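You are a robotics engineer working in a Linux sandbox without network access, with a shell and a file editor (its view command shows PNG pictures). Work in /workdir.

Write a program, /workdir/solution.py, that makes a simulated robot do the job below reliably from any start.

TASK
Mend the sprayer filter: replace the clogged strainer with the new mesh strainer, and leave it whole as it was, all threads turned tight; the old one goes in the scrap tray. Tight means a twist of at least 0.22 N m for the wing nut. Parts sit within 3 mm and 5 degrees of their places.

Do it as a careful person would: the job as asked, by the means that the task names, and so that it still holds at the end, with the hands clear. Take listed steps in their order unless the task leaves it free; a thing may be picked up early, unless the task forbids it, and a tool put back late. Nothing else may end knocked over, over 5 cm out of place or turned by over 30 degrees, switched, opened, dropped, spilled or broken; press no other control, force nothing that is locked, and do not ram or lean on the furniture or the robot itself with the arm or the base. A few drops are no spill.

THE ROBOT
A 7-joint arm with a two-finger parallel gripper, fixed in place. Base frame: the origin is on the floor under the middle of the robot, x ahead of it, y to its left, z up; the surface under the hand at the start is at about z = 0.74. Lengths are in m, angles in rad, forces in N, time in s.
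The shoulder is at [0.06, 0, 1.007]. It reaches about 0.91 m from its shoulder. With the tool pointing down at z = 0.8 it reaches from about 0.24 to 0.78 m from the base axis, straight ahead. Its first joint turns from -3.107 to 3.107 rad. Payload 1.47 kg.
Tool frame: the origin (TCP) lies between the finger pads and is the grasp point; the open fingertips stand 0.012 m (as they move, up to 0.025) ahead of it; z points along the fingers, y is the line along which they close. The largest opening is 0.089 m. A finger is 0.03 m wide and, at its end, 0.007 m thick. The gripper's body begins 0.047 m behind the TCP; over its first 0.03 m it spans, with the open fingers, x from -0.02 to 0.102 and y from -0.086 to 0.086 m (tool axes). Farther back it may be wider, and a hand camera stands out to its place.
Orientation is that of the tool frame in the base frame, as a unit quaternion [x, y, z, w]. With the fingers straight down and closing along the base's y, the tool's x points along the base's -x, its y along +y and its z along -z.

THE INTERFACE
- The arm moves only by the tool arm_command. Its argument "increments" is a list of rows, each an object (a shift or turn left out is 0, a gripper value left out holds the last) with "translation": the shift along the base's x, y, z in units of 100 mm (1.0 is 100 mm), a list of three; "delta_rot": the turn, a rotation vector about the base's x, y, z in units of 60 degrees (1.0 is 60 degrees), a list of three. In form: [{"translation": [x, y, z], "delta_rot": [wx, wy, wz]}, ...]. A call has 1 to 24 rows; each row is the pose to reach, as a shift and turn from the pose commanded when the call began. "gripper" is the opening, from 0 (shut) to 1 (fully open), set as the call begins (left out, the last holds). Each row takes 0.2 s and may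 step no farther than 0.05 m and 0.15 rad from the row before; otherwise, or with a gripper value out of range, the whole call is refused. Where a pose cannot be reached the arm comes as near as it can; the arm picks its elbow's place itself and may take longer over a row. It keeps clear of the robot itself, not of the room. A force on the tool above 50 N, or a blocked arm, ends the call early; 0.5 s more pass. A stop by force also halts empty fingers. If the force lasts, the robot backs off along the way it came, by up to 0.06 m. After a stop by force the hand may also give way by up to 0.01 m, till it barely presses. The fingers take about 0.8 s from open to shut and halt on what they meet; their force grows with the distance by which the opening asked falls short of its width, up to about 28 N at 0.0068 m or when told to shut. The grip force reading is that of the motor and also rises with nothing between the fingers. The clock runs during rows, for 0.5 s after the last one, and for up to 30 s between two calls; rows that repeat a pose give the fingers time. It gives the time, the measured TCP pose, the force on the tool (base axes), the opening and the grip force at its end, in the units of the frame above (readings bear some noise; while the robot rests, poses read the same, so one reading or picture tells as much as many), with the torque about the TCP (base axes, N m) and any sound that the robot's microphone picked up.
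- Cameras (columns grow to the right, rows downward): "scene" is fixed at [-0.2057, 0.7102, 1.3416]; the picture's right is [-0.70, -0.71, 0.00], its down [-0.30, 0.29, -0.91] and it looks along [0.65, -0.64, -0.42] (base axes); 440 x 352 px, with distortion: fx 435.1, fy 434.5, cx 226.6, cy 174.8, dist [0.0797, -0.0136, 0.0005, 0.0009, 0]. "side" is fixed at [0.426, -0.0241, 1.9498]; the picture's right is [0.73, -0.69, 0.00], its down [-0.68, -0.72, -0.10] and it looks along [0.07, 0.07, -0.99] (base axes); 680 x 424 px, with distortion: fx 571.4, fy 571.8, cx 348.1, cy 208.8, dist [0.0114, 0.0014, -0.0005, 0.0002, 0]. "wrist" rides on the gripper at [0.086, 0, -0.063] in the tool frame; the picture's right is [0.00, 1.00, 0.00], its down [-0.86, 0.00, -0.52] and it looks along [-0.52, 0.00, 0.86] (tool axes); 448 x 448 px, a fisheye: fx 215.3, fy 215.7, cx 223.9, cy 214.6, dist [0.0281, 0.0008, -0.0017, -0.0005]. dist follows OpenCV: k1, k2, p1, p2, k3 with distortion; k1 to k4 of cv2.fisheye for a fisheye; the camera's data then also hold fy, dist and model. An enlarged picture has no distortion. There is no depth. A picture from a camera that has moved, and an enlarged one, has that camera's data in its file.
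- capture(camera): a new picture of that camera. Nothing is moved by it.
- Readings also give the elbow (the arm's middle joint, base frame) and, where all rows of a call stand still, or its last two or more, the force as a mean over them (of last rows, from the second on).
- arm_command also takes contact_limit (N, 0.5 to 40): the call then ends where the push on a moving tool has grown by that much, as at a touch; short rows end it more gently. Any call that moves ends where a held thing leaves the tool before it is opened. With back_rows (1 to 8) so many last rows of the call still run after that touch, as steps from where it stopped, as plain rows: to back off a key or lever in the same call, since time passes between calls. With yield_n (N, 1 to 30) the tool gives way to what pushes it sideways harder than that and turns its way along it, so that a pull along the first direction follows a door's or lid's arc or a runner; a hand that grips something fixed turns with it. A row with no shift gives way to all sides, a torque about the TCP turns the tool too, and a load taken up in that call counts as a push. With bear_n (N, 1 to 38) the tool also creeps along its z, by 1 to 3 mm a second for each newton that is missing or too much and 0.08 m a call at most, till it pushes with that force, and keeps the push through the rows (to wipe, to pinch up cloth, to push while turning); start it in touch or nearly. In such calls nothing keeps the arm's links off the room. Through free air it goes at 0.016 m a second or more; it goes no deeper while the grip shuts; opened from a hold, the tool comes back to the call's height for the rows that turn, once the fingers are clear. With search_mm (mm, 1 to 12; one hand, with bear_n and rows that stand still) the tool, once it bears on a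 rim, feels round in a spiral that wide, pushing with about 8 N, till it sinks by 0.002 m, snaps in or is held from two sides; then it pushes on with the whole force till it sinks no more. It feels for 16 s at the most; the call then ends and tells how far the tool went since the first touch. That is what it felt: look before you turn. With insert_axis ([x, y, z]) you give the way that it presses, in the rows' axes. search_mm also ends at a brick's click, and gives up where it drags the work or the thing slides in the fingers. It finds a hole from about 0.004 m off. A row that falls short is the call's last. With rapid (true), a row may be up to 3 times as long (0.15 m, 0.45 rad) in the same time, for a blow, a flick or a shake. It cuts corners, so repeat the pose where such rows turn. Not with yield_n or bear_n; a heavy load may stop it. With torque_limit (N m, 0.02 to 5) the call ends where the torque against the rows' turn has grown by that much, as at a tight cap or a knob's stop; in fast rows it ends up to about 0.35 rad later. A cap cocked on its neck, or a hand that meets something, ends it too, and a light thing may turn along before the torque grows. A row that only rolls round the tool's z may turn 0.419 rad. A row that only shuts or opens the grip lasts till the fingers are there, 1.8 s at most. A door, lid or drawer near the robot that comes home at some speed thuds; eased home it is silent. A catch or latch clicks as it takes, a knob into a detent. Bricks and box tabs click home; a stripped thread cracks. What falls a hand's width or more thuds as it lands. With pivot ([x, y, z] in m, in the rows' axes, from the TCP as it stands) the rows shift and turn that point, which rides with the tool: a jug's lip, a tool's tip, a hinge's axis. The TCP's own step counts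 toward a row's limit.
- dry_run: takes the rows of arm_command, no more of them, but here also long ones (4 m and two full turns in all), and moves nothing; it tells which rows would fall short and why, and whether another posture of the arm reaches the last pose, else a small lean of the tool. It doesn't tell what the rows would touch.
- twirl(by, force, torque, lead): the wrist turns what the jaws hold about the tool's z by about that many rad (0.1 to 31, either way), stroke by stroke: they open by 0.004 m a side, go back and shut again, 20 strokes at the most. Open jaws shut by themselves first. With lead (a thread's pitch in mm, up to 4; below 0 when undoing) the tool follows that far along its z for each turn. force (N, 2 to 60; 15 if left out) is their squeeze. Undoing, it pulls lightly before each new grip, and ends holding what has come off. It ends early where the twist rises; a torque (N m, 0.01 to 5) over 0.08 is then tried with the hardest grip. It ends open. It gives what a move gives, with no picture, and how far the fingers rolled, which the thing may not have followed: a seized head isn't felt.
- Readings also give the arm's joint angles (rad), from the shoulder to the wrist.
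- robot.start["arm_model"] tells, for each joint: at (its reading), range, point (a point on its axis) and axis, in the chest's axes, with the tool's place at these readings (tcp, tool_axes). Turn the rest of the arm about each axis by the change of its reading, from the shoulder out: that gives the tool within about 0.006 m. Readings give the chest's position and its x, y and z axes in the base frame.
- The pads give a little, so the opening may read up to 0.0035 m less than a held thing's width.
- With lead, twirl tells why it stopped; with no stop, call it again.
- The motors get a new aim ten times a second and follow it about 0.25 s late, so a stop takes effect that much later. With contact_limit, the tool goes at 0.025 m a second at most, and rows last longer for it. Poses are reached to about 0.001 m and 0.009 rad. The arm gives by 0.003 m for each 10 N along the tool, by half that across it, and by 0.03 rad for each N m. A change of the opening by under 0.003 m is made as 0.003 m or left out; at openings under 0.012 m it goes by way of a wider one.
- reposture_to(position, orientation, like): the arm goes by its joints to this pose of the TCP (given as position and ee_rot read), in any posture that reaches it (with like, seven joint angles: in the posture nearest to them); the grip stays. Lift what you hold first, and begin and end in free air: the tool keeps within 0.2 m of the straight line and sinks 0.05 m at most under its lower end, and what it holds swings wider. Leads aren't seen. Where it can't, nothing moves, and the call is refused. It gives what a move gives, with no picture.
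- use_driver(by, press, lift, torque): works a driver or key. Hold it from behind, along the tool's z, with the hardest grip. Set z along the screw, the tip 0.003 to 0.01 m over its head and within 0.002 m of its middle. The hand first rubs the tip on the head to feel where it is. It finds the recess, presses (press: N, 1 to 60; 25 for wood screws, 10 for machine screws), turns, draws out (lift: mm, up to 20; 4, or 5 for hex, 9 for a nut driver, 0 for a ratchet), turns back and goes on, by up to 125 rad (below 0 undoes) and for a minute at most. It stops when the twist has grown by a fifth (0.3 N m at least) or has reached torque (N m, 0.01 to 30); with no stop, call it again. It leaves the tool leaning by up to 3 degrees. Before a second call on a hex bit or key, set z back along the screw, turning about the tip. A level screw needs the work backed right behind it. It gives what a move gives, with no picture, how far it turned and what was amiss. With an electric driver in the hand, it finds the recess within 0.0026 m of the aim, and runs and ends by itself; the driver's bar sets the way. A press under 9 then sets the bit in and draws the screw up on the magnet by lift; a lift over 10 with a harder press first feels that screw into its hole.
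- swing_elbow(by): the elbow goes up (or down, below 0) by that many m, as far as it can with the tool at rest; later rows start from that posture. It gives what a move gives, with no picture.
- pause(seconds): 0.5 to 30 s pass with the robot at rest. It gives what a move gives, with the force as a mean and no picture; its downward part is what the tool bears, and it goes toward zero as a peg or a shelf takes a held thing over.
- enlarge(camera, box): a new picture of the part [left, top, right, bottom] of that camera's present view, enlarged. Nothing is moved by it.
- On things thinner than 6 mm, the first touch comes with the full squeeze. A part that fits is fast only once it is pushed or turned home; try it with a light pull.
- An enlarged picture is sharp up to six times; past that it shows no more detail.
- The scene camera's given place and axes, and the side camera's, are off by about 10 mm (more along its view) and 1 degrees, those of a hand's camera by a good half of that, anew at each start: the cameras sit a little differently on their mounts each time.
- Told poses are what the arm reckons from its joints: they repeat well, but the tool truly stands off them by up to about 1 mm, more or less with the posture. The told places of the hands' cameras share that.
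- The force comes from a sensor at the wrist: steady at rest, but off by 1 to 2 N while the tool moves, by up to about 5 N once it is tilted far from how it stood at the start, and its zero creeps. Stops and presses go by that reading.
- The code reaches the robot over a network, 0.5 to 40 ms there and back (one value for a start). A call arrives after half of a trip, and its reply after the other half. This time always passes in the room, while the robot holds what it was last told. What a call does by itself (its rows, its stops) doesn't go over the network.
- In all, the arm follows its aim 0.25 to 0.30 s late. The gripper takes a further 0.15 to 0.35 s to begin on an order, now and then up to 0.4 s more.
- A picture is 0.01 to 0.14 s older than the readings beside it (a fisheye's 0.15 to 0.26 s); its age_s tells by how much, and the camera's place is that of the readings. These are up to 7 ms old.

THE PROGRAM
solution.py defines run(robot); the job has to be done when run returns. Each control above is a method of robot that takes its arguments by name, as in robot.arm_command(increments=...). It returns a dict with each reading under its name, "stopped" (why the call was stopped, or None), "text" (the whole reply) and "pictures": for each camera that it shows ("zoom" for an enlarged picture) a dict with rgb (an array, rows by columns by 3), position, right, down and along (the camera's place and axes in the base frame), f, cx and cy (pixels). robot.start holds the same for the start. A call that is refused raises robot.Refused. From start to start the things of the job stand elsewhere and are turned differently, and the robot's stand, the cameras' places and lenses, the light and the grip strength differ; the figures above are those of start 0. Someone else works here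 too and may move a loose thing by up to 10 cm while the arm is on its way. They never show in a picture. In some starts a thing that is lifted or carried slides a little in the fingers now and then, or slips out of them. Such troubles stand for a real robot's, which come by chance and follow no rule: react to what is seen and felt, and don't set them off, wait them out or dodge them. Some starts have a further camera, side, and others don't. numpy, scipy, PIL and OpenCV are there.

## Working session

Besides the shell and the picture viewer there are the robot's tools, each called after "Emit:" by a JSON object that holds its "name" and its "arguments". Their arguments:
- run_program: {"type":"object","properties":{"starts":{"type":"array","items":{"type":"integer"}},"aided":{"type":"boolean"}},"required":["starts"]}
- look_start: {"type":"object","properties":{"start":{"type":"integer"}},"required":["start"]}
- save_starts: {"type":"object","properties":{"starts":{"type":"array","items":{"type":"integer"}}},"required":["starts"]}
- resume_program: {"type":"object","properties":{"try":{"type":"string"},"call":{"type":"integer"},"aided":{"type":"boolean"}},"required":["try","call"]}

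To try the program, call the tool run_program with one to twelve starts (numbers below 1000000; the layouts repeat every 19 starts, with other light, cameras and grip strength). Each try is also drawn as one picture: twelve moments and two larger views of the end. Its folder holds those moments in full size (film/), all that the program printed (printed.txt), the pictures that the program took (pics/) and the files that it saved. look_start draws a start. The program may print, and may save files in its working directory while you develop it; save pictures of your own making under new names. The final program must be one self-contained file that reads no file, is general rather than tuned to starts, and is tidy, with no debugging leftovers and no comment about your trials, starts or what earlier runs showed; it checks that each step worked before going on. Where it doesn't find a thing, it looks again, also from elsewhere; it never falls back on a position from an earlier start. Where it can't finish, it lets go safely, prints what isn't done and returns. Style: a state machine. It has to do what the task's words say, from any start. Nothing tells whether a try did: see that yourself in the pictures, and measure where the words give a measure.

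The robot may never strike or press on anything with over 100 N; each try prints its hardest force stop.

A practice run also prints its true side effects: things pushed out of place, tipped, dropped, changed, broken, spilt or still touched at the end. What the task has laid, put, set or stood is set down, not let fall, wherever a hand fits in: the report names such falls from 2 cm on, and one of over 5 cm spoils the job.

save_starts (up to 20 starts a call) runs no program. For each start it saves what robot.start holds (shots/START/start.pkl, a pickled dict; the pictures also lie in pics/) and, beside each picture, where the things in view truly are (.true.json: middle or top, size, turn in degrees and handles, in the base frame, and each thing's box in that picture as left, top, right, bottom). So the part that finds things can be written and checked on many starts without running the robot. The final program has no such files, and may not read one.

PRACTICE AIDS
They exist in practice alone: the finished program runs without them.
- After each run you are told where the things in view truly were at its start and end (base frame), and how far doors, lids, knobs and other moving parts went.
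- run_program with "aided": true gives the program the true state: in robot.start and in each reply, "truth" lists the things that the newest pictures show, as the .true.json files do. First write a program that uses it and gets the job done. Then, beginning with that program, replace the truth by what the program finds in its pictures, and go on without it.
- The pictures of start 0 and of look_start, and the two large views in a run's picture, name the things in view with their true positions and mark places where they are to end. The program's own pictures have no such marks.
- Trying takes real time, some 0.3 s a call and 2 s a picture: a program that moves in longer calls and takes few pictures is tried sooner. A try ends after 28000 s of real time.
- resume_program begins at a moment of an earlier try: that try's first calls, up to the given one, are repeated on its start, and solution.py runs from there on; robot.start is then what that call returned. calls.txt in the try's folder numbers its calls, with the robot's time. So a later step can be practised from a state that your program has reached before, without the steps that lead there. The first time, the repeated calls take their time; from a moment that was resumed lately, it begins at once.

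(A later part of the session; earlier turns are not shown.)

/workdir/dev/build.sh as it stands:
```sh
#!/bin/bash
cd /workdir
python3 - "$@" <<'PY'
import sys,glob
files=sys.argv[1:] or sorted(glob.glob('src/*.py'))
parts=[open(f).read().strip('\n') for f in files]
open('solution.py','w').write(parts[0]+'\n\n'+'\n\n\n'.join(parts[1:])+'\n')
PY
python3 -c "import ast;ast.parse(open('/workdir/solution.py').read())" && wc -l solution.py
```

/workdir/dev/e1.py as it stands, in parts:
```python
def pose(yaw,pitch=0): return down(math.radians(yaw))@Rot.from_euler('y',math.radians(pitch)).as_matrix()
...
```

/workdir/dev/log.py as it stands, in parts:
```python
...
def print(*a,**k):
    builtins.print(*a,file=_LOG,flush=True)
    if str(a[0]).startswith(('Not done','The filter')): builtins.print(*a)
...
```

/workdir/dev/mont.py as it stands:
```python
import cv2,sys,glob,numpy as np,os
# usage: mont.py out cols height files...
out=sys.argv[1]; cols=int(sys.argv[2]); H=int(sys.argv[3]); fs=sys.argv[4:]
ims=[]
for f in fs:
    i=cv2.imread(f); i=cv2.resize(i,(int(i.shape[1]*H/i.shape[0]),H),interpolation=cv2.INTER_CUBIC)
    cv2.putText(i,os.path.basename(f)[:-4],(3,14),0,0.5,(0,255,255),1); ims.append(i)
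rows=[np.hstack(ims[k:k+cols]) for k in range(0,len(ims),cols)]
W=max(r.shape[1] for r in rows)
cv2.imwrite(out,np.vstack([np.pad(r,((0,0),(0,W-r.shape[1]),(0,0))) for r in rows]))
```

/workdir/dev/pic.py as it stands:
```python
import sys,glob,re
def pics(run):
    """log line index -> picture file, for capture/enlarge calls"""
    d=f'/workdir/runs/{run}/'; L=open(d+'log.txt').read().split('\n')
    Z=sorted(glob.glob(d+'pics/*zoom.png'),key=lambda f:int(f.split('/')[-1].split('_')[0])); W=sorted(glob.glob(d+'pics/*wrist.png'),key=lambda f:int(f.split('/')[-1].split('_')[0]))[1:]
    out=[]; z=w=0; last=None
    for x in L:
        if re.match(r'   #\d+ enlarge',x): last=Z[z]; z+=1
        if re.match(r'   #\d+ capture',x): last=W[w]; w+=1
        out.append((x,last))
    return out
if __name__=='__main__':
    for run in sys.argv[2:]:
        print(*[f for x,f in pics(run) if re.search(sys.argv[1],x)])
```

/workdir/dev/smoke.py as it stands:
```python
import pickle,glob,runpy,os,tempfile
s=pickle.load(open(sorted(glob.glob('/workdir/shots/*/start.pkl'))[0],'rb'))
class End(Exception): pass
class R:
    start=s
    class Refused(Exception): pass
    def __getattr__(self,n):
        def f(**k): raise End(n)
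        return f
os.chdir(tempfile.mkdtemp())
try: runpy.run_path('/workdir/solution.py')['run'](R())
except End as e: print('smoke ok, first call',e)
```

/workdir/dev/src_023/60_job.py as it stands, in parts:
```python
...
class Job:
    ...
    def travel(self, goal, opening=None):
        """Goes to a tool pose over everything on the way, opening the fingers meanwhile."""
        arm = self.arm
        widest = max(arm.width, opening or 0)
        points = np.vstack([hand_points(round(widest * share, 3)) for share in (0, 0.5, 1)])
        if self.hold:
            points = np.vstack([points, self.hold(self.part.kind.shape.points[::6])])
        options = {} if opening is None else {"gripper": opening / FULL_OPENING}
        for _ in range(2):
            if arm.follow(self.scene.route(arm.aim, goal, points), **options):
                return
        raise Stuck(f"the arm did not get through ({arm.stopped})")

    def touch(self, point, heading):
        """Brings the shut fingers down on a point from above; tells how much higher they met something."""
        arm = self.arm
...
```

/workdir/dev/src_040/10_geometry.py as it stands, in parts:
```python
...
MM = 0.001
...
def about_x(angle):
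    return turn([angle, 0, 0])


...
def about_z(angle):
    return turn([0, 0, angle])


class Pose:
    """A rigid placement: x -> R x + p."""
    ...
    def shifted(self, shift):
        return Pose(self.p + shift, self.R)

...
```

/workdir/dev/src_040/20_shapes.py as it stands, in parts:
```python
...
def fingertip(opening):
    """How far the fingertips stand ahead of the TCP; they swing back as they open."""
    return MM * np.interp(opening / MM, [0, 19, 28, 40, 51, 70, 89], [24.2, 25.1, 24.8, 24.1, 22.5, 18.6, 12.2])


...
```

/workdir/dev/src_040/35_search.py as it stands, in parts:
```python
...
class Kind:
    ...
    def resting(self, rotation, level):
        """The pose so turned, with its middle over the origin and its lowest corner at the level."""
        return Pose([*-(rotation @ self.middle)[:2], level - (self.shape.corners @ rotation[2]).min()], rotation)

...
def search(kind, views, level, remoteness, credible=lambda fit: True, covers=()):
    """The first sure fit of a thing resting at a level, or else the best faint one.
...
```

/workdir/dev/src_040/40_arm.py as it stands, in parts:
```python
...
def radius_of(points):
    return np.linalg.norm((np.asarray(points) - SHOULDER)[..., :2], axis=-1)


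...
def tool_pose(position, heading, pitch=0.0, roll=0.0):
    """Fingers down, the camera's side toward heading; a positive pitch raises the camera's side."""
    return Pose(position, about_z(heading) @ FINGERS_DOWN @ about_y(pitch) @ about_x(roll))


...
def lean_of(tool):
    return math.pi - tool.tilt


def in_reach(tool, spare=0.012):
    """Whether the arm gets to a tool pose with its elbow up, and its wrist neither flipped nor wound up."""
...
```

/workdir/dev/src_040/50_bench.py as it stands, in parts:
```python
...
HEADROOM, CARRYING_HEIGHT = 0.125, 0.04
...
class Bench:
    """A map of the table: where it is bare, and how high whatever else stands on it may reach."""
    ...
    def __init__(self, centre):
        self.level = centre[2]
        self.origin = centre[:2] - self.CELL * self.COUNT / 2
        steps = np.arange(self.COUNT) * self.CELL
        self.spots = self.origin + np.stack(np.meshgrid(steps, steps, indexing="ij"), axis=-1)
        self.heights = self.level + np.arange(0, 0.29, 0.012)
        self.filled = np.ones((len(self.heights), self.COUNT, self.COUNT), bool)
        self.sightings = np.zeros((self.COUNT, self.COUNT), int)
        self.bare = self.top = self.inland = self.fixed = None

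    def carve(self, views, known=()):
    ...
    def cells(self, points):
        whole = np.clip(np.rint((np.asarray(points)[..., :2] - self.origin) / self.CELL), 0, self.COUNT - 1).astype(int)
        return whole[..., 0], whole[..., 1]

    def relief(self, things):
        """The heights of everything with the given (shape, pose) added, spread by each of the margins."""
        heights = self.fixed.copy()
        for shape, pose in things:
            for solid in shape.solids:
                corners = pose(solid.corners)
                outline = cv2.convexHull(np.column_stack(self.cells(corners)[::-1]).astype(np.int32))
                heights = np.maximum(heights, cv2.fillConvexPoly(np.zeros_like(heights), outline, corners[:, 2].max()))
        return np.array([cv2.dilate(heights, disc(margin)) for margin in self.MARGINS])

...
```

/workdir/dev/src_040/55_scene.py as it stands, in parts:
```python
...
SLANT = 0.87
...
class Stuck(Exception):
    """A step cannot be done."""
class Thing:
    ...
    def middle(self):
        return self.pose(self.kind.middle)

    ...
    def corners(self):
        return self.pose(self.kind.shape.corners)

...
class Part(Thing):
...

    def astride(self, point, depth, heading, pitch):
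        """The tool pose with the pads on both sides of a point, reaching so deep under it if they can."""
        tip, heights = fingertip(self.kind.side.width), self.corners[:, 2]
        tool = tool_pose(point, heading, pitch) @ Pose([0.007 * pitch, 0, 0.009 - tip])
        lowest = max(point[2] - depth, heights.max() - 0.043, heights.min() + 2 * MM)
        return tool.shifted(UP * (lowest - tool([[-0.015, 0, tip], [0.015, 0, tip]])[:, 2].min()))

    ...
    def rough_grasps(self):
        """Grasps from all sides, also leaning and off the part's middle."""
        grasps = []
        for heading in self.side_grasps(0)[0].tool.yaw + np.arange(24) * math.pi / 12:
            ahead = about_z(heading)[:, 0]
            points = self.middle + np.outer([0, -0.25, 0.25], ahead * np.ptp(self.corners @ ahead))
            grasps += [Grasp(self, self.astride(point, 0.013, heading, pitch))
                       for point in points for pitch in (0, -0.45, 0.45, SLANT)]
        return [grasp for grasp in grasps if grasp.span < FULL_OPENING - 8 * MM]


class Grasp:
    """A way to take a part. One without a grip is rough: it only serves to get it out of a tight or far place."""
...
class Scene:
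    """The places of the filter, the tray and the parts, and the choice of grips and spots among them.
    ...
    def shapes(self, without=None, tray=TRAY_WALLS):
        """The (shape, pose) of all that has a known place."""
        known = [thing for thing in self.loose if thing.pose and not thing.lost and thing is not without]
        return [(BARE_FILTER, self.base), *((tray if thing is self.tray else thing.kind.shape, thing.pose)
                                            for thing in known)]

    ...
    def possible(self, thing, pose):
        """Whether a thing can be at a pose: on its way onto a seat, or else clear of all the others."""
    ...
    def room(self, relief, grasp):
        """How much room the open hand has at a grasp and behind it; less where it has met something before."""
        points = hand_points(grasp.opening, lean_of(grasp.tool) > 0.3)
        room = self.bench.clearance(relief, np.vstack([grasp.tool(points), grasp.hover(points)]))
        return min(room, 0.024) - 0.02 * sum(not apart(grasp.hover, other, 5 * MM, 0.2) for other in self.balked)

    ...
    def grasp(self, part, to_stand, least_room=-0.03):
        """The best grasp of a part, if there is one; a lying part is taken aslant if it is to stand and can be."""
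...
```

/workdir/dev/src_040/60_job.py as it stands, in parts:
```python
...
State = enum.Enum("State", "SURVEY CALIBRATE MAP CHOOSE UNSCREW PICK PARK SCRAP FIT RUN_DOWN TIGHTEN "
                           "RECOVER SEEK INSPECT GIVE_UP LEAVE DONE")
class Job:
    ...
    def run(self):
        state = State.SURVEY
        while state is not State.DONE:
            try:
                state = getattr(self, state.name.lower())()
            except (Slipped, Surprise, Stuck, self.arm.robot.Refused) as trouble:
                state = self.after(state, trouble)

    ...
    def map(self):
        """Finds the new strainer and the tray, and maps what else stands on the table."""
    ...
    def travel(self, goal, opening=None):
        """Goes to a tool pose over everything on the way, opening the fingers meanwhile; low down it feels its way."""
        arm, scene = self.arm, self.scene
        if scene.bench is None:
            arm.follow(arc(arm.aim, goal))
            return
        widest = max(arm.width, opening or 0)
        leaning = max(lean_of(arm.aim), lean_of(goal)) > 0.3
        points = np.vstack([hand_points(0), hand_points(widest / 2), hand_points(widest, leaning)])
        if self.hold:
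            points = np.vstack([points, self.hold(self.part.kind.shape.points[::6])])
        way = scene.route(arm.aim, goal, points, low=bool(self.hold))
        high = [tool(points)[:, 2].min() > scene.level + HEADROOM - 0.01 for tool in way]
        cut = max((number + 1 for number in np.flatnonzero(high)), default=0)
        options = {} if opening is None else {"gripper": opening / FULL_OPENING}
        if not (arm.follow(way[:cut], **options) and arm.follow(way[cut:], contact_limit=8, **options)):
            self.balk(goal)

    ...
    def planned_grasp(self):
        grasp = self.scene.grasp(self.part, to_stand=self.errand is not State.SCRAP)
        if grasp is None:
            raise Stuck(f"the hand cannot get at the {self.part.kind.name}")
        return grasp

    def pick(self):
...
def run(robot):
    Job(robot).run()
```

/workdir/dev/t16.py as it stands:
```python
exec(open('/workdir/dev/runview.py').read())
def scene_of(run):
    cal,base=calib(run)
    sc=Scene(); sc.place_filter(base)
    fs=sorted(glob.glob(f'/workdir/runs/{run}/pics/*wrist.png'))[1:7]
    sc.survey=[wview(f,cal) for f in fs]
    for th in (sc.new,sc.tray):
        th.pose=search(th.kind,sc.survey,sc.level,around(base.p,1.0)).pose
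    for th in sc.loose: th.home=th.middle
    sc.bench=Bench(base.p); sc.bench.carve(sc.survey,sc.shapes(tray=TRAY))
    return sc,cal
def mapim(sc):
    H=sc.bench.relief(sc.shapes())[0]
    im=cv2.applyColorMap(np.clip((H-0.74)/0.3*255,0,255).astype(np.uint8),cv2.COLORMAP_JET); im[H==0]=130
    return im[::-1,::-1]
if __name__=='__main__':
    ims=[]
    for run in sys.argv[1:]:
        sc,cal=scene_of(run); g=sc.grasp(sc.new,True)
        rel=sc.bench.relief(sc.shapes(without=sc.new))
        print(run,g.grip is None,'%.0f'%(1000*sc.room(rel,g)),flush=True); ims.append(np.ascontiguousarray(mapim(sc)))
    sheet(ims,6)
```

```bash
cd /workdir && cat dev/log.py | cut -c1-220; cat dev/t18.py | head -30
```

```text
import time
np.set_printoptions(precision=1,suppress=True,linewidth=200)
def _P(P):
    return "(%.1f %.1f %.1f y%.1f t%.1f)"%(*(P.p*1000),math.degrees(P.yaw),math.degrees(P.tilt if P.tilt<2.6 else math.pi-P.tilt))
def _swivel(o):
    P=Pose(o['position'],Rotation.from_quat(o['ee_rot']).as_matrix())
    w=unit(P.p-0.247*P.R[:,2]-SHOULDER); e=np.array(o['elbow'])-SHOULDER
    side=unit(np.cross(UP,w)); return math.atan2(e@side,e@np.cross(w,side))
class _Spy:
    def __init__(s,r): s.r=r; s.start=r.start; s.Refused=r.Refused; s.n=0; s.truth=None
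    def __getattr__(s,name):
        def f(**kw):
            o=getattr(s.r,name)(**kw); s.n+=1
            if o.get('truth'): s.truth=o['truth']
            if name in('capture','enlarge'): print('   #%d %s'%(s.n,name)); return o
            if 'position' in o:
                P=Pose(o['position'],Rotation.from_quat(o['ee_rot']).as_matrix())
                ex={k:(round(v,3) if isinstance(v,float) else v) for k,v in kw.items() if k not in('increments','position','orientation','like')}
                odd=[k for k in o if k.startswith('out of') or 'sound' in k or 'hear' in k]
                print('   #%d t%.0f %s%s %s'%(s.n,o['t'],name[:5],len(kw.get('increments',[])) or '',_P(P)),'F',np.array(o.get('mean force',o['force'])),'Tz',o['torque'][2],'q',np.array(o['joint angles']),'E%.0f'%math.de
            return o
        return f
_fit=fit_shape
def fit_shape(shape,pose,views,freedom,*a,**k):
    f=_fit(shape,pose,views,freedom,*a,**k)
    if shape is CLOSED_FILTER and len(views)>1: print('  FILTER',_P(f.pose),'sup %.2f'%f.support,'mount',f.mount.p*1000,np.degrees(Rotation.from_matrix(f.mount.R).as_rotvec()))
    return f
_SPY=[None]
def _truth(name):
    key={'wing nut':'nut','clamp bar':'bar','stopper':'stopper','housing':'housing','scrap tray':'tray'}.get(name,name)
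    return [(np.array(t.get('centre',t.get('top')))*1000,t.get('yaw'),t.get('tilt')) for t in (_SPY[0].truth or []) if key in t['name']]
def _F(k,f): return f and '%s mid %s q %.2f sup %.2f'%(_P(f.pose),f.pose(k.middle)*1000,f.quality,f.support)
_examine=examine
def examine(kind,*a,**k):
    t=time.time(); f=_examine(kind,*a,**k); print('  EXAMINE',kind.name,_F(kind,f),'TRUE',_truth(kind.name),'%.0fs'%(time.time()-t)); return f
_in_hand=in_hand
def in_hand(kind,hold,view):
    f=_in_hand(kind,hold,view)
    print('  HOLD',kind.name,'d',(f.pose(hold.inverse()(PADS))-PADS)*1000,'rot',np.degrees(Rotation.from_matrix(f.pose.R@hold.R.T).as_rotvec()),'q %.2f'%f.quality); return f
def _wrap(cls,name,show):
    old=getattr(cls,name)
    def new(self,*a,**k): return show(self,lambda:old(self,*a,**k),*a,**k)
    setattr(cls,name,new)
def _state(n):
    def show(self,go):
        if n!='CHOOSE': print('STATE',n,self.part.kind.name if self.part else '','#%d'%self.arm.robot.n)
        return go()
    return show
for _s in State:
    if _s is not State.DONE: _wrap(Job,_s.name.lower(),_state(_s.name))
_refine=refine; _last=[]
def refine(*a,**k):
    _last.append(_refine(*a,**k)); return _last[-1]
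def _sight(self,go,part):
    b=part.pose; _last.clear()
    try: go()
    finally: print('  SIGHT',part.kind.name,'seated' if part.seated else 'loose',_P(part.pose),'d(tool)',(_last[0].pose.p-b.p)@self.arm.pose.R*1000,'q %.2f %.2f'%(_last[0].quality,_last[1].quality),'LOST'*bool(part.lost)
_wrap(Job,'sight',_sight)
def _locate(self,go,thing,*a):
    t=time.time(); f=go(); print('  LOCATE',thing.kind.name,'lost'*bool(thing.lost),_F(thing.kind,f),'TRUE',_truth(thing.kind.name),'%.0fs'%(time.time()-t)); return f
_wrap(Scene,'locate',_locate)
_rf=_refine
def _mirage(self,go,thing,fit):
    r=go()
    if r or fit.quality>0.5: print('  mirage' ,r,thing.kind.name,fit.pose(thing.kind.middle)*1000,'%.2f %.2f'%(fit.quality,_last[-1].quality if _last else -1))
    return r
_wrap(Scene,'mirage',_mirage)
def _after(self,go,state,trouble):
    print('  TROUBLE',state.name,type(trouble).__name__,trouble,self.part and self.part.kind.name,'#%d'%self.arm.robot.n); return go()
_wrap(Job,'after',_after)
def _grasp(self,go,part,*a,**k):
    t=go()
    if t is None: print('  NO GRASP',part.kind.name)
    elif not t.square: print('  GRASP',part.kind.name,'ROUGH'*(t.grip is None),_P(t.tool),'span %.0f off %.0f room %.0f'%(t.span*1000,t.off_middle*1000,1000*self.room(self.bench.relief(self.shapes(without=part)),t)))
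    return t
_wrap(Scene,'grasp',_grasp)
def _hold(self,go):
    r=go()
    if r: print('  SHIFTED',self.part.kind.name,'#%d'%self.arm.robot.n)
    return r
_wrap(Job,'check_hold',_hold)
def _touch(self,go,point,*a,**k):
    r=go(); print('  TOUCH %.1f'%(r*1000)); return r
_wrap(Job,'touch',_touch)
def _map(self,go):
    r=go(); b=self.scene.bench; H=b.relief(self.scene.shapes())[0]
    im=cv2.applyColorMap(np.clip((H-0.74)/0.3*255,0,255).astype(np.uint8),cv2.COLORMAP_JET); im[H==0]=130
    cv2.imwrite('map.png',cv2.resize(im[::-1,::-1],None,fx=2,fy=2,interpolation=cv2.INTER_NEAREST)); return r
_wrap(Job,'map',_map)
import builtins,traceback
_LOG=open('log.txt','w')
def print(*a,**k):
    builtins.print(*a,file=_LOG,flush=True)
    if str(a[0]).startswith(('Not done','The filter')): builtins.print(*a)
def run(robot):
    _SPY[0]=_Spy(robot); Job(_SPY[0]).run()
import sys
exec(open('/workdir/dev/t16.py').read().split("if __name__")[0])
np.set_printoptions(precision=0,suppress=True,linewidth=220)
sc,cal=scene_of('035_start128')
for p in sc.stack[:3]: p.pose=None; p.seated=False
h=sc.stack[3]; g=sc.grasp(h,True); hold=g.hold(); h.pose=None; h.seated=False
start=g.tool.shifted(0.157*UP)
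goal=sc.parking(h,Hand(start,hold,0.051)).shifted(0.045*UP)
pts=np.vstack([hand_points(0),hand_points(0.025),hand_points(0.051),hold(h.kind.shape.points[::6])])
for a,b,low in ((start,goal,True),(goal,start,True),(start,goal,False),(start,start,True)):
    w=sc.route(a,b,pts,low); print(len(w),' '.join('(%d %d %d %d)'%(*(t.p*1000),math.degrees(t.yaw)) for t in [a]+w))
```

```bash
cd /workdir && python3 - <<'E'
p='dev/log.py'; s=open(p).read()
s=s.replace("    if t is None: print('  NO GRASP',part.kind.name)\n","    if t is None: print('  NO GRASP',part.kind.name); _dump(self,'nograsp.pkl')\n")
s=s.replace("def _grasp(self,go,part","""def _dump(sc,name):
    import pickle
    b={k:v for k,v in vars(sc.bench).items() if k!='filled'}
    pickle.dump({'bench':b,'base':(sc.base.p,sc.base.R),'things':[(t.pose and (t.pose.p,t.pose.R),t.seated,t.lost) for t in sc.loose]},open(name,'wb'))
def _grasp(self,go,part""")
s=s.replace("    r=go(); b=self.scene.bench;","    r=go(); _dump(self.scene,'map.pkl'); b=self.scene.bench;")
open(p,'w').write(s)
E
dev/build.sh src/*.py dev/log.py && python3 dev/smoke.py; cat dev/t16.py | head -60; cat dev/drop2.py
```

```text
2146 solution.py
smoke ok, first call reposture_to
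exec(open('/workdir/dev/runview.py').read())
def scene_of(run):
    cal,base=calib(run)
    sc=Scene(); sc.place_filter(base)
    fs=sorted(glob.glob(f'/workdir/runs/{run}/pics/*wrist.png'))[1:7]
    sc.survey=[wview(f,cal) for f in fs]
    for th in (sc.new,sc.tray):
        th.pose=search(th.kind,sc.survey,sc.level,around(base.p,1.0)).pose
    for th in sc.loose: th.home=th.middle
    sc.bench=Bench(base.p); sc.bench.carve(sc.survey,sc.shapes(tray=TRAY))
    return sc,cal
def mapim(sc):
    H=sc.bench.relief(sc.shapes())[0]
    im=cv2.applyColorMap(np.clip((H-0.74)/0.3*255,0,255).astype(np.uint8),cv2.COLORMAP_JET); im[H==0]=130
    return im[::-1,::-1]
if __name__=='__main__':
    ims=[]
    for run in sys.argv[1:]:
        sc,cal=scene_of(run); g=sc.grasp(sc.new,True)
        rel=sc.bench.relief(sc.shapes(without=sc.new))
        print(run,g.grip is None,'%.0f'%(1000*sc.room(rel,g)),flush=True); ims.append(np.ascontiguousarray(mapim(sc)))
    sheet(ims,6)
# practice only: lets one part fall over the filter
_rng=np.random.default_rng()
_drop={'which':_rng.choice(['wing nut','wing nut','wing nut','stopper','clamp bar','housing','mesh strainer']),'skip':int(_rng.integers(2)),'done':False}
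def _drop_fit(self,go):
    k=self.part
    if _drop['done'] or k.kind.name!=_drop['which']: return go()
    if k.kind is WING_NUT and _drop['skip'] and not any(n.seated for n in self.scene.nuts): return go()
    _drop['done']=True
    arm,scene=self.arm,self.scene
    seat=scene.base@k.seat
    heading=scene.base.yaw+math.pi*(k in scene.nuts or math.cos(self.hold.yaw)<0)
    seat=seat@Pose(R=about_z(heading-(seat@self.hold.inverse()).yaw))
    goal=seat@self.hold.inverse()
    goal=goal.shifted(UP*(CLEAR_OF_STUDS-(seat.p[2]-scene.level))+about_z(_rng.uniform(0,6.3))@[_rng.uniform(0.008,0.04),0,0])
    self.travel(goal)
    print('  DROP',k.kind.name,_P(arm.pose@self.hold),'rel',scene.base.inverse()((arm.pose@self.hold).p)*1000,'#%d'%arm.robot.n)
    arm.grip(arm.width+0.014); arm.move(goal.shifted(0.05*UP)); arm.grip(0)
    raise Slipped
_wrap(Job,"fit",_drop_fit)
```

Emit:
{"name": "run_program", "arguments": {"starts": [2001], "aided": true}}

```text
start 2001: the program ran to its end; ended at 1023 s after 624 calls; force stops 0; side effects: none; picture: runs/042_start2001/film.png
truly, at the start (base frame, m): mesh strainer middle [0.285, 0.45, 0.778], turned 75.0 degrees; filter housing middle [0.389, 0.488, 0.84], turned -45.0 degrees; clamp bar middle [0.389, 0.488, 0.9], turned -45.0 degrees; wing nut middle [0.355, 0.522, 0.919], turned -45.0 degrees; wing nut middle [0.423, 0.454, 0.919], turned -45.0 degrees; scrap tray top [0.152, 0.698, 0.744], turned -65.0 degrees
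truly, at the end (base frame, m): mesh strainer middle [0.389, 0.488, 0.832], turned 30.0 degrees; filter housing middle [0.389, 0.488, 0.84], turned -45.0 degrees; clamp bar middle [0.39, 0.488, 0.9], turned -45.0 degrees; wing nut middle [0.355, 0.522, 0.919], turned -46.0 degrees; wing nut middle [0.423, 0.454, 0.919], turned -50.0 degrees; clogged strainer middle [0.152, 0.698, 0.782], turned -89.0 degrees; scrap tray top [0.152, 0.698, 0.744], turned -65.0 degrees; scrap tray middle [0.152, 0.698, 0.76], turned -65.0 degrees
The filter is mended.
```

```bash
cd /workdir && cat dev/runview.py | head -20; cat > dev/t20.py <<'E'
import sys,pickle,glob
for f in sorted(glob.glob('/workdir/src/*.py')): exec(open(f).read())
def load(path):
    d=pickle.load(open(path,'rb')); sc=Scene(); sc.base=Pose(*d['base'])
    sc.bench=Bench(sc.base.p); vars(sc.bench).update(d['bench'])
    for t,(p,s,l) in zip(sc.loose,d['things']): t.pose=p and Pose(*p); t.seated=s; t.lost=l
    return sc
def mapim(sc,k=4):
    H=sc.bench.relief(sc.shapes())[0]
    im=cv2.applyColorMap(np.clip((H-0.74)/0.3*255,0,255).astype(np.uint8),cv2.COLORMAP_JET); im[H==0]=130
    return cv2.resize(im[::-1,::-1],None,fx=k,fy=k,interpolation=cv2.INTER_NEAREST)
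if __name__=='__main__':
    sc=load('/workdir/runs/042_start2001/map.pkl')
    for p in sc.stack[:3]: p.pose=None; p.seated=False
    h=sc.stack[3]; h.seated=False
    for yaw in (53,233):
        h.pose=h.kind.resting(about_z(math.radians(yaw))@about_x(math.pi/2),sc.level).shifted([0.6,0.47,0])
        rel=sc.bench.relief(sc.shapes(without=h))
        print('yaw',yaw,'r',radius_of(h.middle),'grasp',sc.grasp(h,True))
        for g in h.rough_grasps():
            if g.in_reach or sc.room(rel,g)>-0.03: print(' head %.0f lean %.2f off %.0f reach %s %s room %.0f'%(math.degrees(g.tool.yaw),lean_of(g.tool),g.off_middle*1000,in_reach(g.tool),g.in_reach,1000*sc.room(rel,g)))
    cv2.imwrite('/workdir/dev/a.png',mapim(sc,3))
E
python3 dev/t20.py
```

```text
exec(open('/workdir/dev/geo.py').read())
import re
sys.path.insert(0,'/workdir/dev')
from pic import pics
def calib(run):
    L=[x for x in open(f'/workdir/runs/{run}/log.txt') if 'FILTER' in x][-1]
    n=[float(v) for v in re.findall(r'-?\d+\.\d*',L)]
    cal=Calibration(); cal.mount=Pose(np.array(n[6:9])/1000,turn(np.radians(n[9:12])))
    v=wview(sorted(glob.glob(f'/workdir/runs/{run}/pics/*wrist.png'))[0],cal)
    cal.wood=table_colour(v,np.array([*v.tool.p[:2],0.74]))
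    return cal,Pose(np.array(n[:3])/1000,about_z(math.radians(n[3])))
def events(run,pat,count):
    P=pics(run)
    for i,(x,f) in enumerate(P):
        if re.search(pat,x):
            fs=[]
            for y,f in P[:i+1][::-1]:
                if f not in fs: fs.append(f)
                if len(fs)==count: break
            w=[float(m.group(1)) for y,_ in P[:i] for m in [re.search(r' w(\d+\.\d)',y)] if m][-1]
yaw 53 r 0.7158910531638176 grasp None
 head 143 lean 0.45 off 5 reach True True room -285
 head 143 lean 0.45 off 32 reach True True room -285
 head 143 lean 0.00 off 27 reach True True room -285
 head 143 lean 0.45 off 22 reach True True room -280
 head 158 lean 0.45 off 5 reach True True room -278
 head 158 lean 0.45 off 34 reach True True room -278
 head 158 lean 0.00 off 29 reach True True room -277
 head 158 lean 0.45 off 24 reach True True room -274
 head -37 lean 0.45 off 5 reach True True room -285
 head -37 lean 0.87 off 7 reach True True room -286
 head -37 lean 0.00 off 27 reach True True room -285
 head -37 lean 0.45 off 22 reach True True room -277
 head -37 lean 0.87 off 20 reach True True room -283
 head -37 lean 0.45 off 32 reach True True room -285
 head -37 lean 0.87 off 34 reach True True room -286
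 head -22 lean 0.45 off 5 reach True True room -278
 head -22 lean 0.87 off 7 reach True True room -281
 head -22 lean 0.00 off 29 reach True True room -277
 head -22 lean 0.45 off 24 reach True True room -270
 head -22 lean 0.87 off 22 reach True True room -267
 head -22 lean 0.45 off 34 reach True True room -278
 head -22 lean 0.87 off 36 reach True True room -281
yaw 233 r 0.7158910531638176 grasp None
 head -37 lean 0.45 off 5 reach True True room -285
 head -37 lean 0.87 off 7 reach True True room -286
 head -37 lean 0.00 off 27 reach True True room -285
 head -37 lean 0.45 off 22 reach True True room -277
 head -37 lean 0.87 off 20 reach True True room -283
 head -37 lean 0.45 off 32 reach True True room -285
 head -37 lean 0.87 off 34 reach True True room -286
 head -22 lean 0.45 off 5 reach True True room -278
 head -22 lean 0.87 off 7 reach True True room -281
 head -22 lean 0.00 off 29 reach True True room -277
 head -22 lean 0.45 off 24 reach True True room -270
 head -22 lean 0.87 off 22 reach True True room -267
 head -22 lean 0.45 off 34 reach True True room -278
 head -22 lean 0.87 off 36 reach True True room -281
 head 143 lean 0.45 off 5 reach True True room -285
 head 143 lean 0.45 off 32 reach True True room -285
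 head 143 lean 0.00 off 27 reach True True room -285
 head 143 lean 0.45 off 22 reach True True room -280
 head 158 lean 0.45 off 5 reach True True room -278
 head 158 lean 0.45 off 34 reach True True room -278
 head 158 lean 0.00 off 29 reach True True room -277
 head 158 lean 0.45 off 24 reach True True room -274
```

View /workdir/dev/a.png

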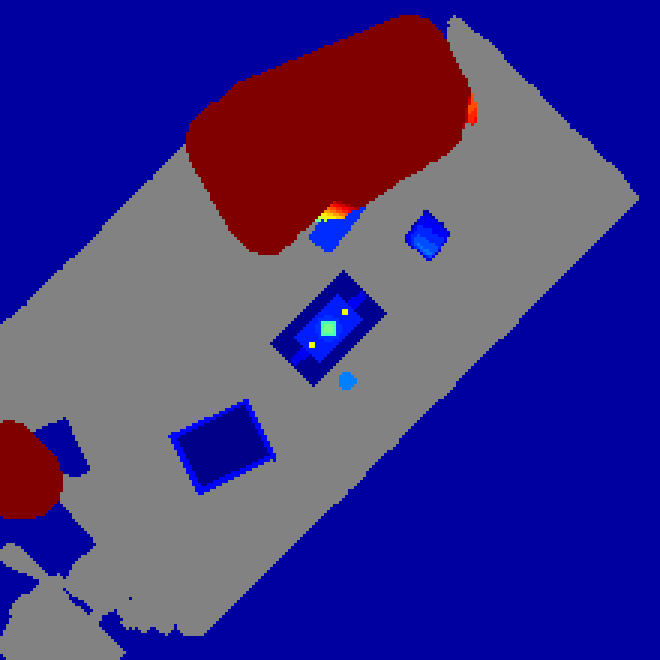

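```bash
cd /workdir && python3 - <<'E'
import glob,re,json,collections,math
cnt=collections.Counter();runs=0
for d in sorted(glob.glob('runs/0[234]*_start*')):
    if int(d[5:8]) not in (26,27,29,30,33,35,38,39,40,42): continue
    L=open(d+'/log.txt').read().split('\n'); runs+=1
    base=[l for l in L if 'FILTER' in l][-1]; bx,by=[float(v) for v in re.findall(r'-?\d+\.\d*',base)[:2]]
    for i,l in enumerate(L):
        m=re.search(r'TROUBLE (\w+) Slipped\s+(.*) #',l)
        if m:
            cnt[m.group(2)]+=1
            if m.group(2) in('housing','mesh strainer','clogged strainer'):
                prev=[x for x in L[:i] if x.startswith('   #') and '(' in x][-1]
                ex=next((x for x in L[i:] if 'EXAMINE '+m.group(2) in x),None)
                p=[float(v) for v in re.findall(r'-?\d+\.\d*',prev.split('(')[1])[:3]]
                if ex:
                    q=[float(v) for v in re.findall(r'-?\d+\.\d*',ex.split('mid')[1])[:3]]
                    print(d[5:],m.group(1),m.group(2),'hand',p,'->',q,'dist %.0f r %.0f'%(math.hypot(q[0]-p[0],q[1]-p[1]),math.hypot(q[0]-60,q[1])))
print(runs,cnt)
seen=set()
for f in sorted(glob.glob('shots/*/pics/*.true.json')):
    j=json.load(open(f)); j=j if isinstance(j,list) else j.get('things',j)
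    for t in j:
        if 'leaflet' in t['name'] and f.split('/')[1] not in seen:
            seen.add(f.split('/')[1])
            if len(seen)<5: print(f,{k:v for k,v in t.items() if k!='box'})
print(len(seen))
E
```

```text
026_start101 PARK housing hand [521.1, 385.1, 928.0] -> [571.8, 497.5, 766.2] dist 123 r 714
027_start12 PARK housing hand [368.7, 358.9, 1070.7] -> [401.9, 390.5, 784.9] dist 46 r 519
027_start12 PICK clogged strainer hand [388.5, 416.7, 987.0] -> [389.1, 418.3, 830.9] dist 2 r 532
027_start13 PICK clogged strainer hand [352.8, 522.6, 946.4] -> [351.9, 523.4, 830.7] dist 1 r 599
027_start17 PICK housing hand [470.2, 18.8, 1061.3] -> [470.7, 18.8, 838.1] dist 0 r 411
027_start18 PICK clogged strainer hand [519.0, 19.6, 987.6] -> [519.4, 20.6, 831.4] dist 1 r 460
027_start18 FIT housing hand [528.1, 165.9, 1070.9] -> [527.9, 167.8, 792.2] dist 2 r 497
027_start5 SCRAP clogged strainer hand [515.0, 50.4, 1080.2] -> [292.0, 80.3, 754.2] dist 225 r 246
027_start7 FIT mesh strainer hand [586.5, -264.0, 940.0] -> [514.5, -272.1, 755.1] dist 72 r 530
027_start8 PICK housing hand [520.0, 69.2, 953.9] -> [520.0, 69.9, 837.2] dist 1 r 465
027_start8 FIT mesh strainer hand [457.5, -68.4, 1026.7] -> [442.2, 2.9, 754.2] dist 73 r 382
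029_start113 FIT mesh strainer hand [561.5, -143.4, 962.6] -> [624.5, -140.1, 754.5] dist 63 r 582
030_start121 PARK housing hand [385.8, 78.8, 1043.9] -> [368.5, 26.4, 765.9] dist 55 r 310
030_start121 FIT mesh strainer hand [590.6, -159.1, 1027.6] -> [627.3, -131.7, 754.2] dist 46 r 582
030_start121 PARK mesh strainer hand [490.4, -352.1, 848.3] -> [495.6, -338.8, 754.3] dist 14 r 552
030_start124 PARK housing hand [592.0, 206.1, 976.9] -> [630.0, 123.7, 766.9] dist 91 r 583
035_start136 PICK clogged strainer hand [519.5, 119.5, 928.2] -> [520.1, 120.4, 831.7] dist 1 r 476
038_start147 PARK housing hand [432.1, 76.7, 902.0] -> [353.0, 75.4, 766.7] dist 79 r 303
038_start147 FIT mesh strainer hand [495.7, -59.1, 916.3] -> [495.0, -65.0, 778.6] dist 6 r 440
040_start166 FIT housing hand [587.0, 122.3, 972.6] -> [667.6, 129.6, 766.2] dist 81 r 621
100 Counter({'wing nut': 26, 'stopper': 17, 'clamp bar': 12, 'housing': 9, 'mesh strainer': 6, 'clogged strainer': 5})
0
```

```bash
cd /workdir && python3 dev/mont.py dev/a.png 3 420 runs/041_start2001/pics/285_wrist.png runs/041_start2001/pics/288_wrist.png runs/041_start2001/pics/291_wrist.png runs/041_start2001/pics/294_zoom.png runs/041_start2001/pics/298_zoom.png runs/041_start2001/pics/301_zoom.png
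```

```text
(no output)
```

View /workdir/dev/a.png

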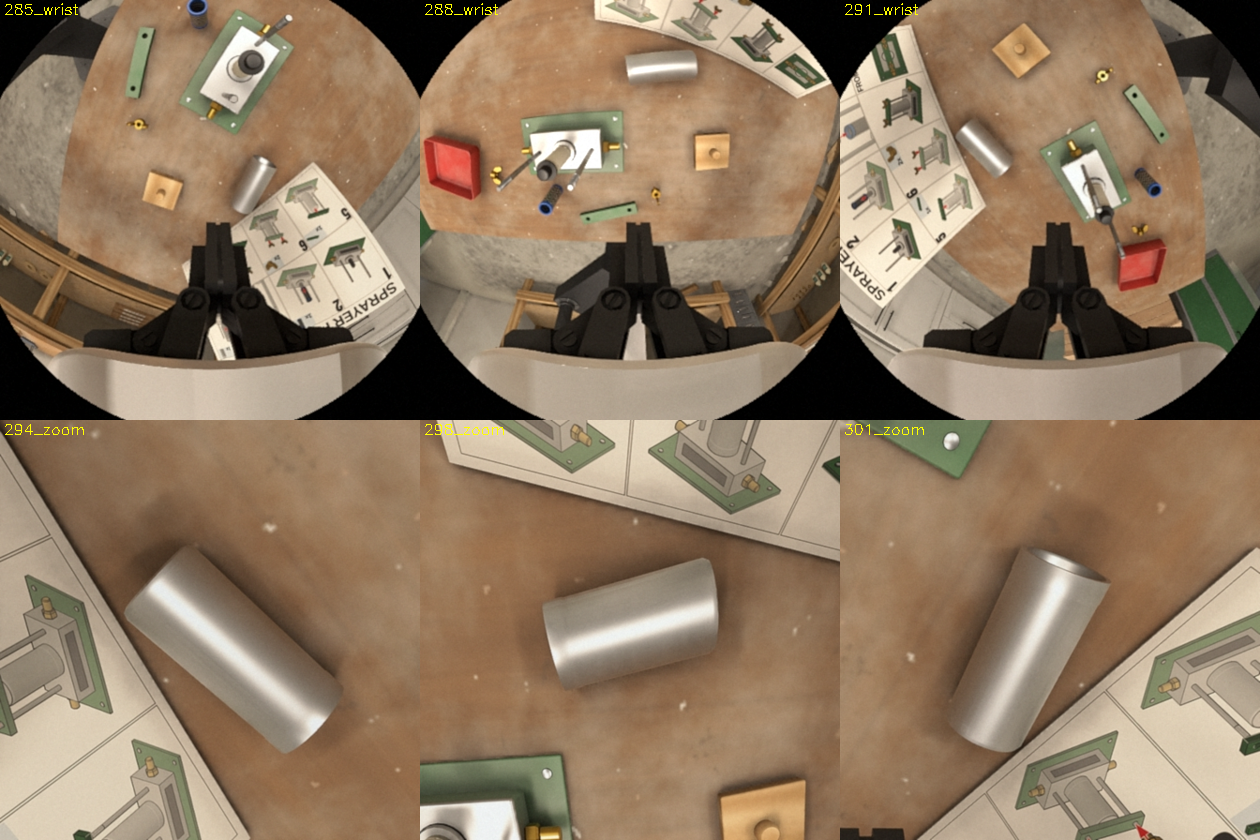

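```bash
cd /workdir && python3 - <<'E'
def sub(p,a,b):
    s=open(p).read(); assert s.count(a)==1,(p,a,s.count(a)); open(p,'w').write(s.replace(a,b))
B='src/50_bench.py'; S='src/55_scene.py'; J='src/60_job.py'
sub(B,"        self.bare = self.top = self.inland = self.fixed = None\n",
"        self.ceiling = np.full(self.sightings.shape, np.inf, np.float32)\n        self.bare = self.top = self.inland = self.fixed = None\n")
sub(B,'''    def relief(self, things):
        """The heights of everything with the given (shape, pose) added, spread by each of the margins."""
        heights = self.fixed.copy()
''','''    def taper(self, point):
        """Supposes that what stands round a point leans back from its foot, which pictures from above cannot tell."""
        near = np.linalg.norm(self.spots - point[:2], axis=2) < 0.2
        self.ceiling[near] = self.level + 2.2 * self.CELL * ndimage.distance_transform_edt(~self.bare)[near]

    def in_open_air(self, points):
        """Whether points are high over the table, and over all that may stand on it."""
        return (points[:, 2] > np.maximum(self.fixed[self.cells(points)], self.level + HEADROOM - 0.01)).all()

    def relief(self, things):
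        """The heights of everything with the given (shape, pose) added, spread by each of the margins."""
        heights = np.minimum(self.fixed, self.ceiling)
''')
sub(J,'''        high = [tool(points)[:, 2].min() > scene.level + HEADROOM - 0.01 for tool in way]
        cut = max((number + 1 for number in np.flatnonzero(high)), default=0)
''','''        cut = max((number for number, tool in enumerate(way, 1) if scene.bench.in_open_air(tool(points))), default=0)
''')
sub(J,'''        grasp = self.scene.grasp(self.part, to_stand=self.errand is not State.SCRAP)
        if grasp is None:
            raise Stuck(f"the hand cannot get at the {self.part.kind.name}")
        return grasp
''','''        for _ in range(2):
            grasp = self.scene.grasp(self.part, to_stand=self.errand is not State.SCRAP)
            if grasp:
                return grasp
            self.scene.bench.taper(self.part.middle)
        raise Stuck(f"the hand cannot get at the {self.part.kind.name}")
''')
sub(S,'''    def astride(self, point, depth, heading, pitch):
        """The tool pose with the pads on both sides of a point, reaching so deep under it if they can."""
        tip, heights = fingertip(self.kind.side.width), self.corners[:, 2]
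        tool = tool_pose(point, heading, pitch) @ Pose([0.007 * pitch, 0, 0.009 - tip])
        lowest = max(point[2] - depth, heights.max() - 0.043, heights.min() + 2 * MM)
''','''    def astride(self, point, depth, heading, pitch, roll=0.0):
        """The tool pose with the pads on both sides of a point, reaching so deep under it if they can."""
        tip, heights = fingertip(self.kind.side.width), self.corners[:, 2]
        tool = tool_pose(point, heading, pitch, roll) @ Pose([0.007 * pitch, 0, 0.009 - tip])
        droop = abs(tool.R[2, 1]) * (self.kind.side.width / 2 + 0.012)
        lowest = max(point[2] - depth, heights.max() - 0.043, heights.min() + 2 * MM + droop)
''')
sub(S,'''        """Grasps from all sides, also leaning and off the part's middle."""
        grasps = []
''','''        """Grasps from all sides, also leaning and off the part's middle; on a tube the hand may lean sideways too."""
        leans = [(0, 0), (-0.45, 0), (0.45, 0), (SLANT, 0)]
        if self.kind.height > 0.05 and abs(self.pose.R[2, 2]) < 0.5:
            leans += [(0, -0.31), (0, 0.31)]
        grasps = []
''')
sub(S,'''            grasps += [Grasp(self, self.astride(point, 0.013, heading, pitch))
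                       for point in points for pitch in (0, -0.45, 0.45, SLANT)]
''','''            grasps += [Grasp(self, self.astride(point, 0.013, heading, *lean)) for point in points for lean in leans]
''')
E
awk 'length>120' src/*.py
cat > dev/t21.py <<'E'
import sys,pickle,os
from multiprocessing import Pool
exec(open('/workdir/dev/t16.py').read().split("if __name__")[0])
def one(run):
    sc,cal=scene_of(run)
    b={k:v for k,v in vars(sc.bench).items() if k not in('filled','ceiling')}
    pickle.dump({'bench':b,'base':(sc.base.p,sc.base.R),'things':[(t.pose and (t.pose.p,t.pose.R),t.seated,t.lost) for t in sc.loose]},open('/workdir/dev/maps/%d.pkl'%(int(run.split('start')[1])%19),'wb'))
os.makedirs('/workdir/dev/maps',exist_ok=True)
runs=['039_start%d'%s for s in range(154,161)]+['040_start%d'%s for s in range(161,173)]
with Pool(4) as p: p.map(one,runs)
E
nproc; head -5 dev/geo.py; time python3 dev/t21.py; ls dev/maps
```

```text
2
import json,glob,sys,pickle,time,os
for f in sorted(glob.glob('/workdir/src/*.py')): exec(compile(open(f).read(),f,'exec'))
np.set_printoptions(precision=4,suppress=True,linewidth=170)
def load(f):
    j=json.load(open(f[:-4]+'.json')); j['rgb']=cv2.imread(f)[:,:,::-1].copy(); return j
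0.pkl
1.pkl
10.pkl
11.pkl
12.pkl
13.pkl
14.pkl
15.pkl
16.pkl
17.pkl
18.pkl
2.pkl
3.pkl
4.pkl
5.pkl
6.pkl
7.pkl
8.pkl
9.pkl
real	0m24.408s
user	0m45.266s
sys	0m2.016s
```

```bash
cd /workdir && cat > dev/t22.py <<'E'
exec(open('/workdir/dev/t20.py').read().split("if __name__")[0])
from multiprocessing import Pool
def one(n):
    rng=np.random.default_rng(n); out=[]
    sc=load('/workdir/dev/maps/%d.pkl'%n)
    for p in sc.stack[:3]: p.pose=None; p.seated=False
    h=sc.stack[3]; h.seated=False
    while len(out)<60:
        d=rng.uniform(0.08,0.28); a=rng.uniform(0,6.283)
        c=sc.base.p+d*np.array([math.cos(a),math.sin(a),0])
        h.pose=h.kind.resting(about_z(a+math.pi+rng.normal()*0.4+math.pi*rng.integers(2))@about_z(math.pi/2)@about_z(math.pi/2)@about_z(math.pi/2*1)@about_x(math.pi/2),sc.level).shifted(c*[1,1,0])
        cells=sc.bench.cells(h.corners[h.corners[:,2]<sc.level+0.02])
        if sc.bench.bare[cells].mean()<0.95 or not sc.possible(h,h.pose): continue
        sc.bench.ceiling[:]=np.inf
        g=sc.grasp(h,True); tap=False
        if g is None: sc.bench.taper(h.middle); g=sc.grasp(h,True); tap=True
        room=g and sc.room(sc.bench.relief(sc.shapes(without=h)),g)
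        out.append((n,radius_of(h.middle),tap,g is not None,bool(g) and abs(g.tool.R[2,1])>0.1,room or 0,bool(g) and g.grip is None))
    return out
if __name__=='__main__':
    with Pool(2) as p: R=np.array(sum(p.map(one,range(19)),[]),float)
    for lo,hi in ((0,.6),(.6,.66),(.66,.7),(.7,.74),(.74,.78),(.78,.81)):
        r=R[(R[:,1]>=lo)&(R[:,1]<hi)]
        print(lo,hi,len(r),'none',int((r[:,3]==0).sum()),'by taper',int((r[:,2]*r[:,3]).sum()),'rolled',int(r[:,4].sum()),'rough',int(r[:,6].sum()),'room<0',int((r[:,5]<0).sum()))
    sc=load('/workdir/runs/042_start2001/map.pkl')
    for p in sc.stack[:3]: p.pose=None; p.seated=False
    h=sc.stack[3]; h.seated=False
    h.pose=h.kind.resting(about_z(math.radians(53))@about_x(math.pi/2),sc.level).shifted([0.6,0.47,0])
    sc.bench.taper(h.middle); g=sc.grasp(h,True); rel=sc.bench.relief(sc.shapes(without=h))
    print(g.tool.p,math.degrees(g.tool.yaw),lean_of(g.tool),g.tool.R[2],g.grip,g.off_middle,sc.room(rel,g))
    cv2.imwrite('/workdir/dev/a.png',mapim(sc,3))
E
time python3 dev/t22.py
```

```text
0 0.6 780 none 0 by taper 16 rolled 17 rough 38 room<0 17
0.6 0.66 118 none 0 by taper 5 rolled 0 rough 15 room<0 6
0.66 0.7 89 none 0 by taper 10 rolled 0 rough 9 room<0 4
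0.7 0.74 90 none 0 by taper 17 rolled 10 rough 23 room<0 7
0.74 0.78 46 none 0 by taper 4 rolled 11 rough 40 room<0 2
0.78 0.81 17 none 0 by taper 5 rolled 4 rough 17 room<0 0
[0.5870621  0.4797494  0.77304364] -37.0 2.000088898501673e-06 [ 0.  0. -1.] <__main__.Grip object at 0x7f5791aa5c70> 0.01619999999999999 0.012912057702370139
real	0m17.426s
user	0m32.799s
sys	0m0.187s
```

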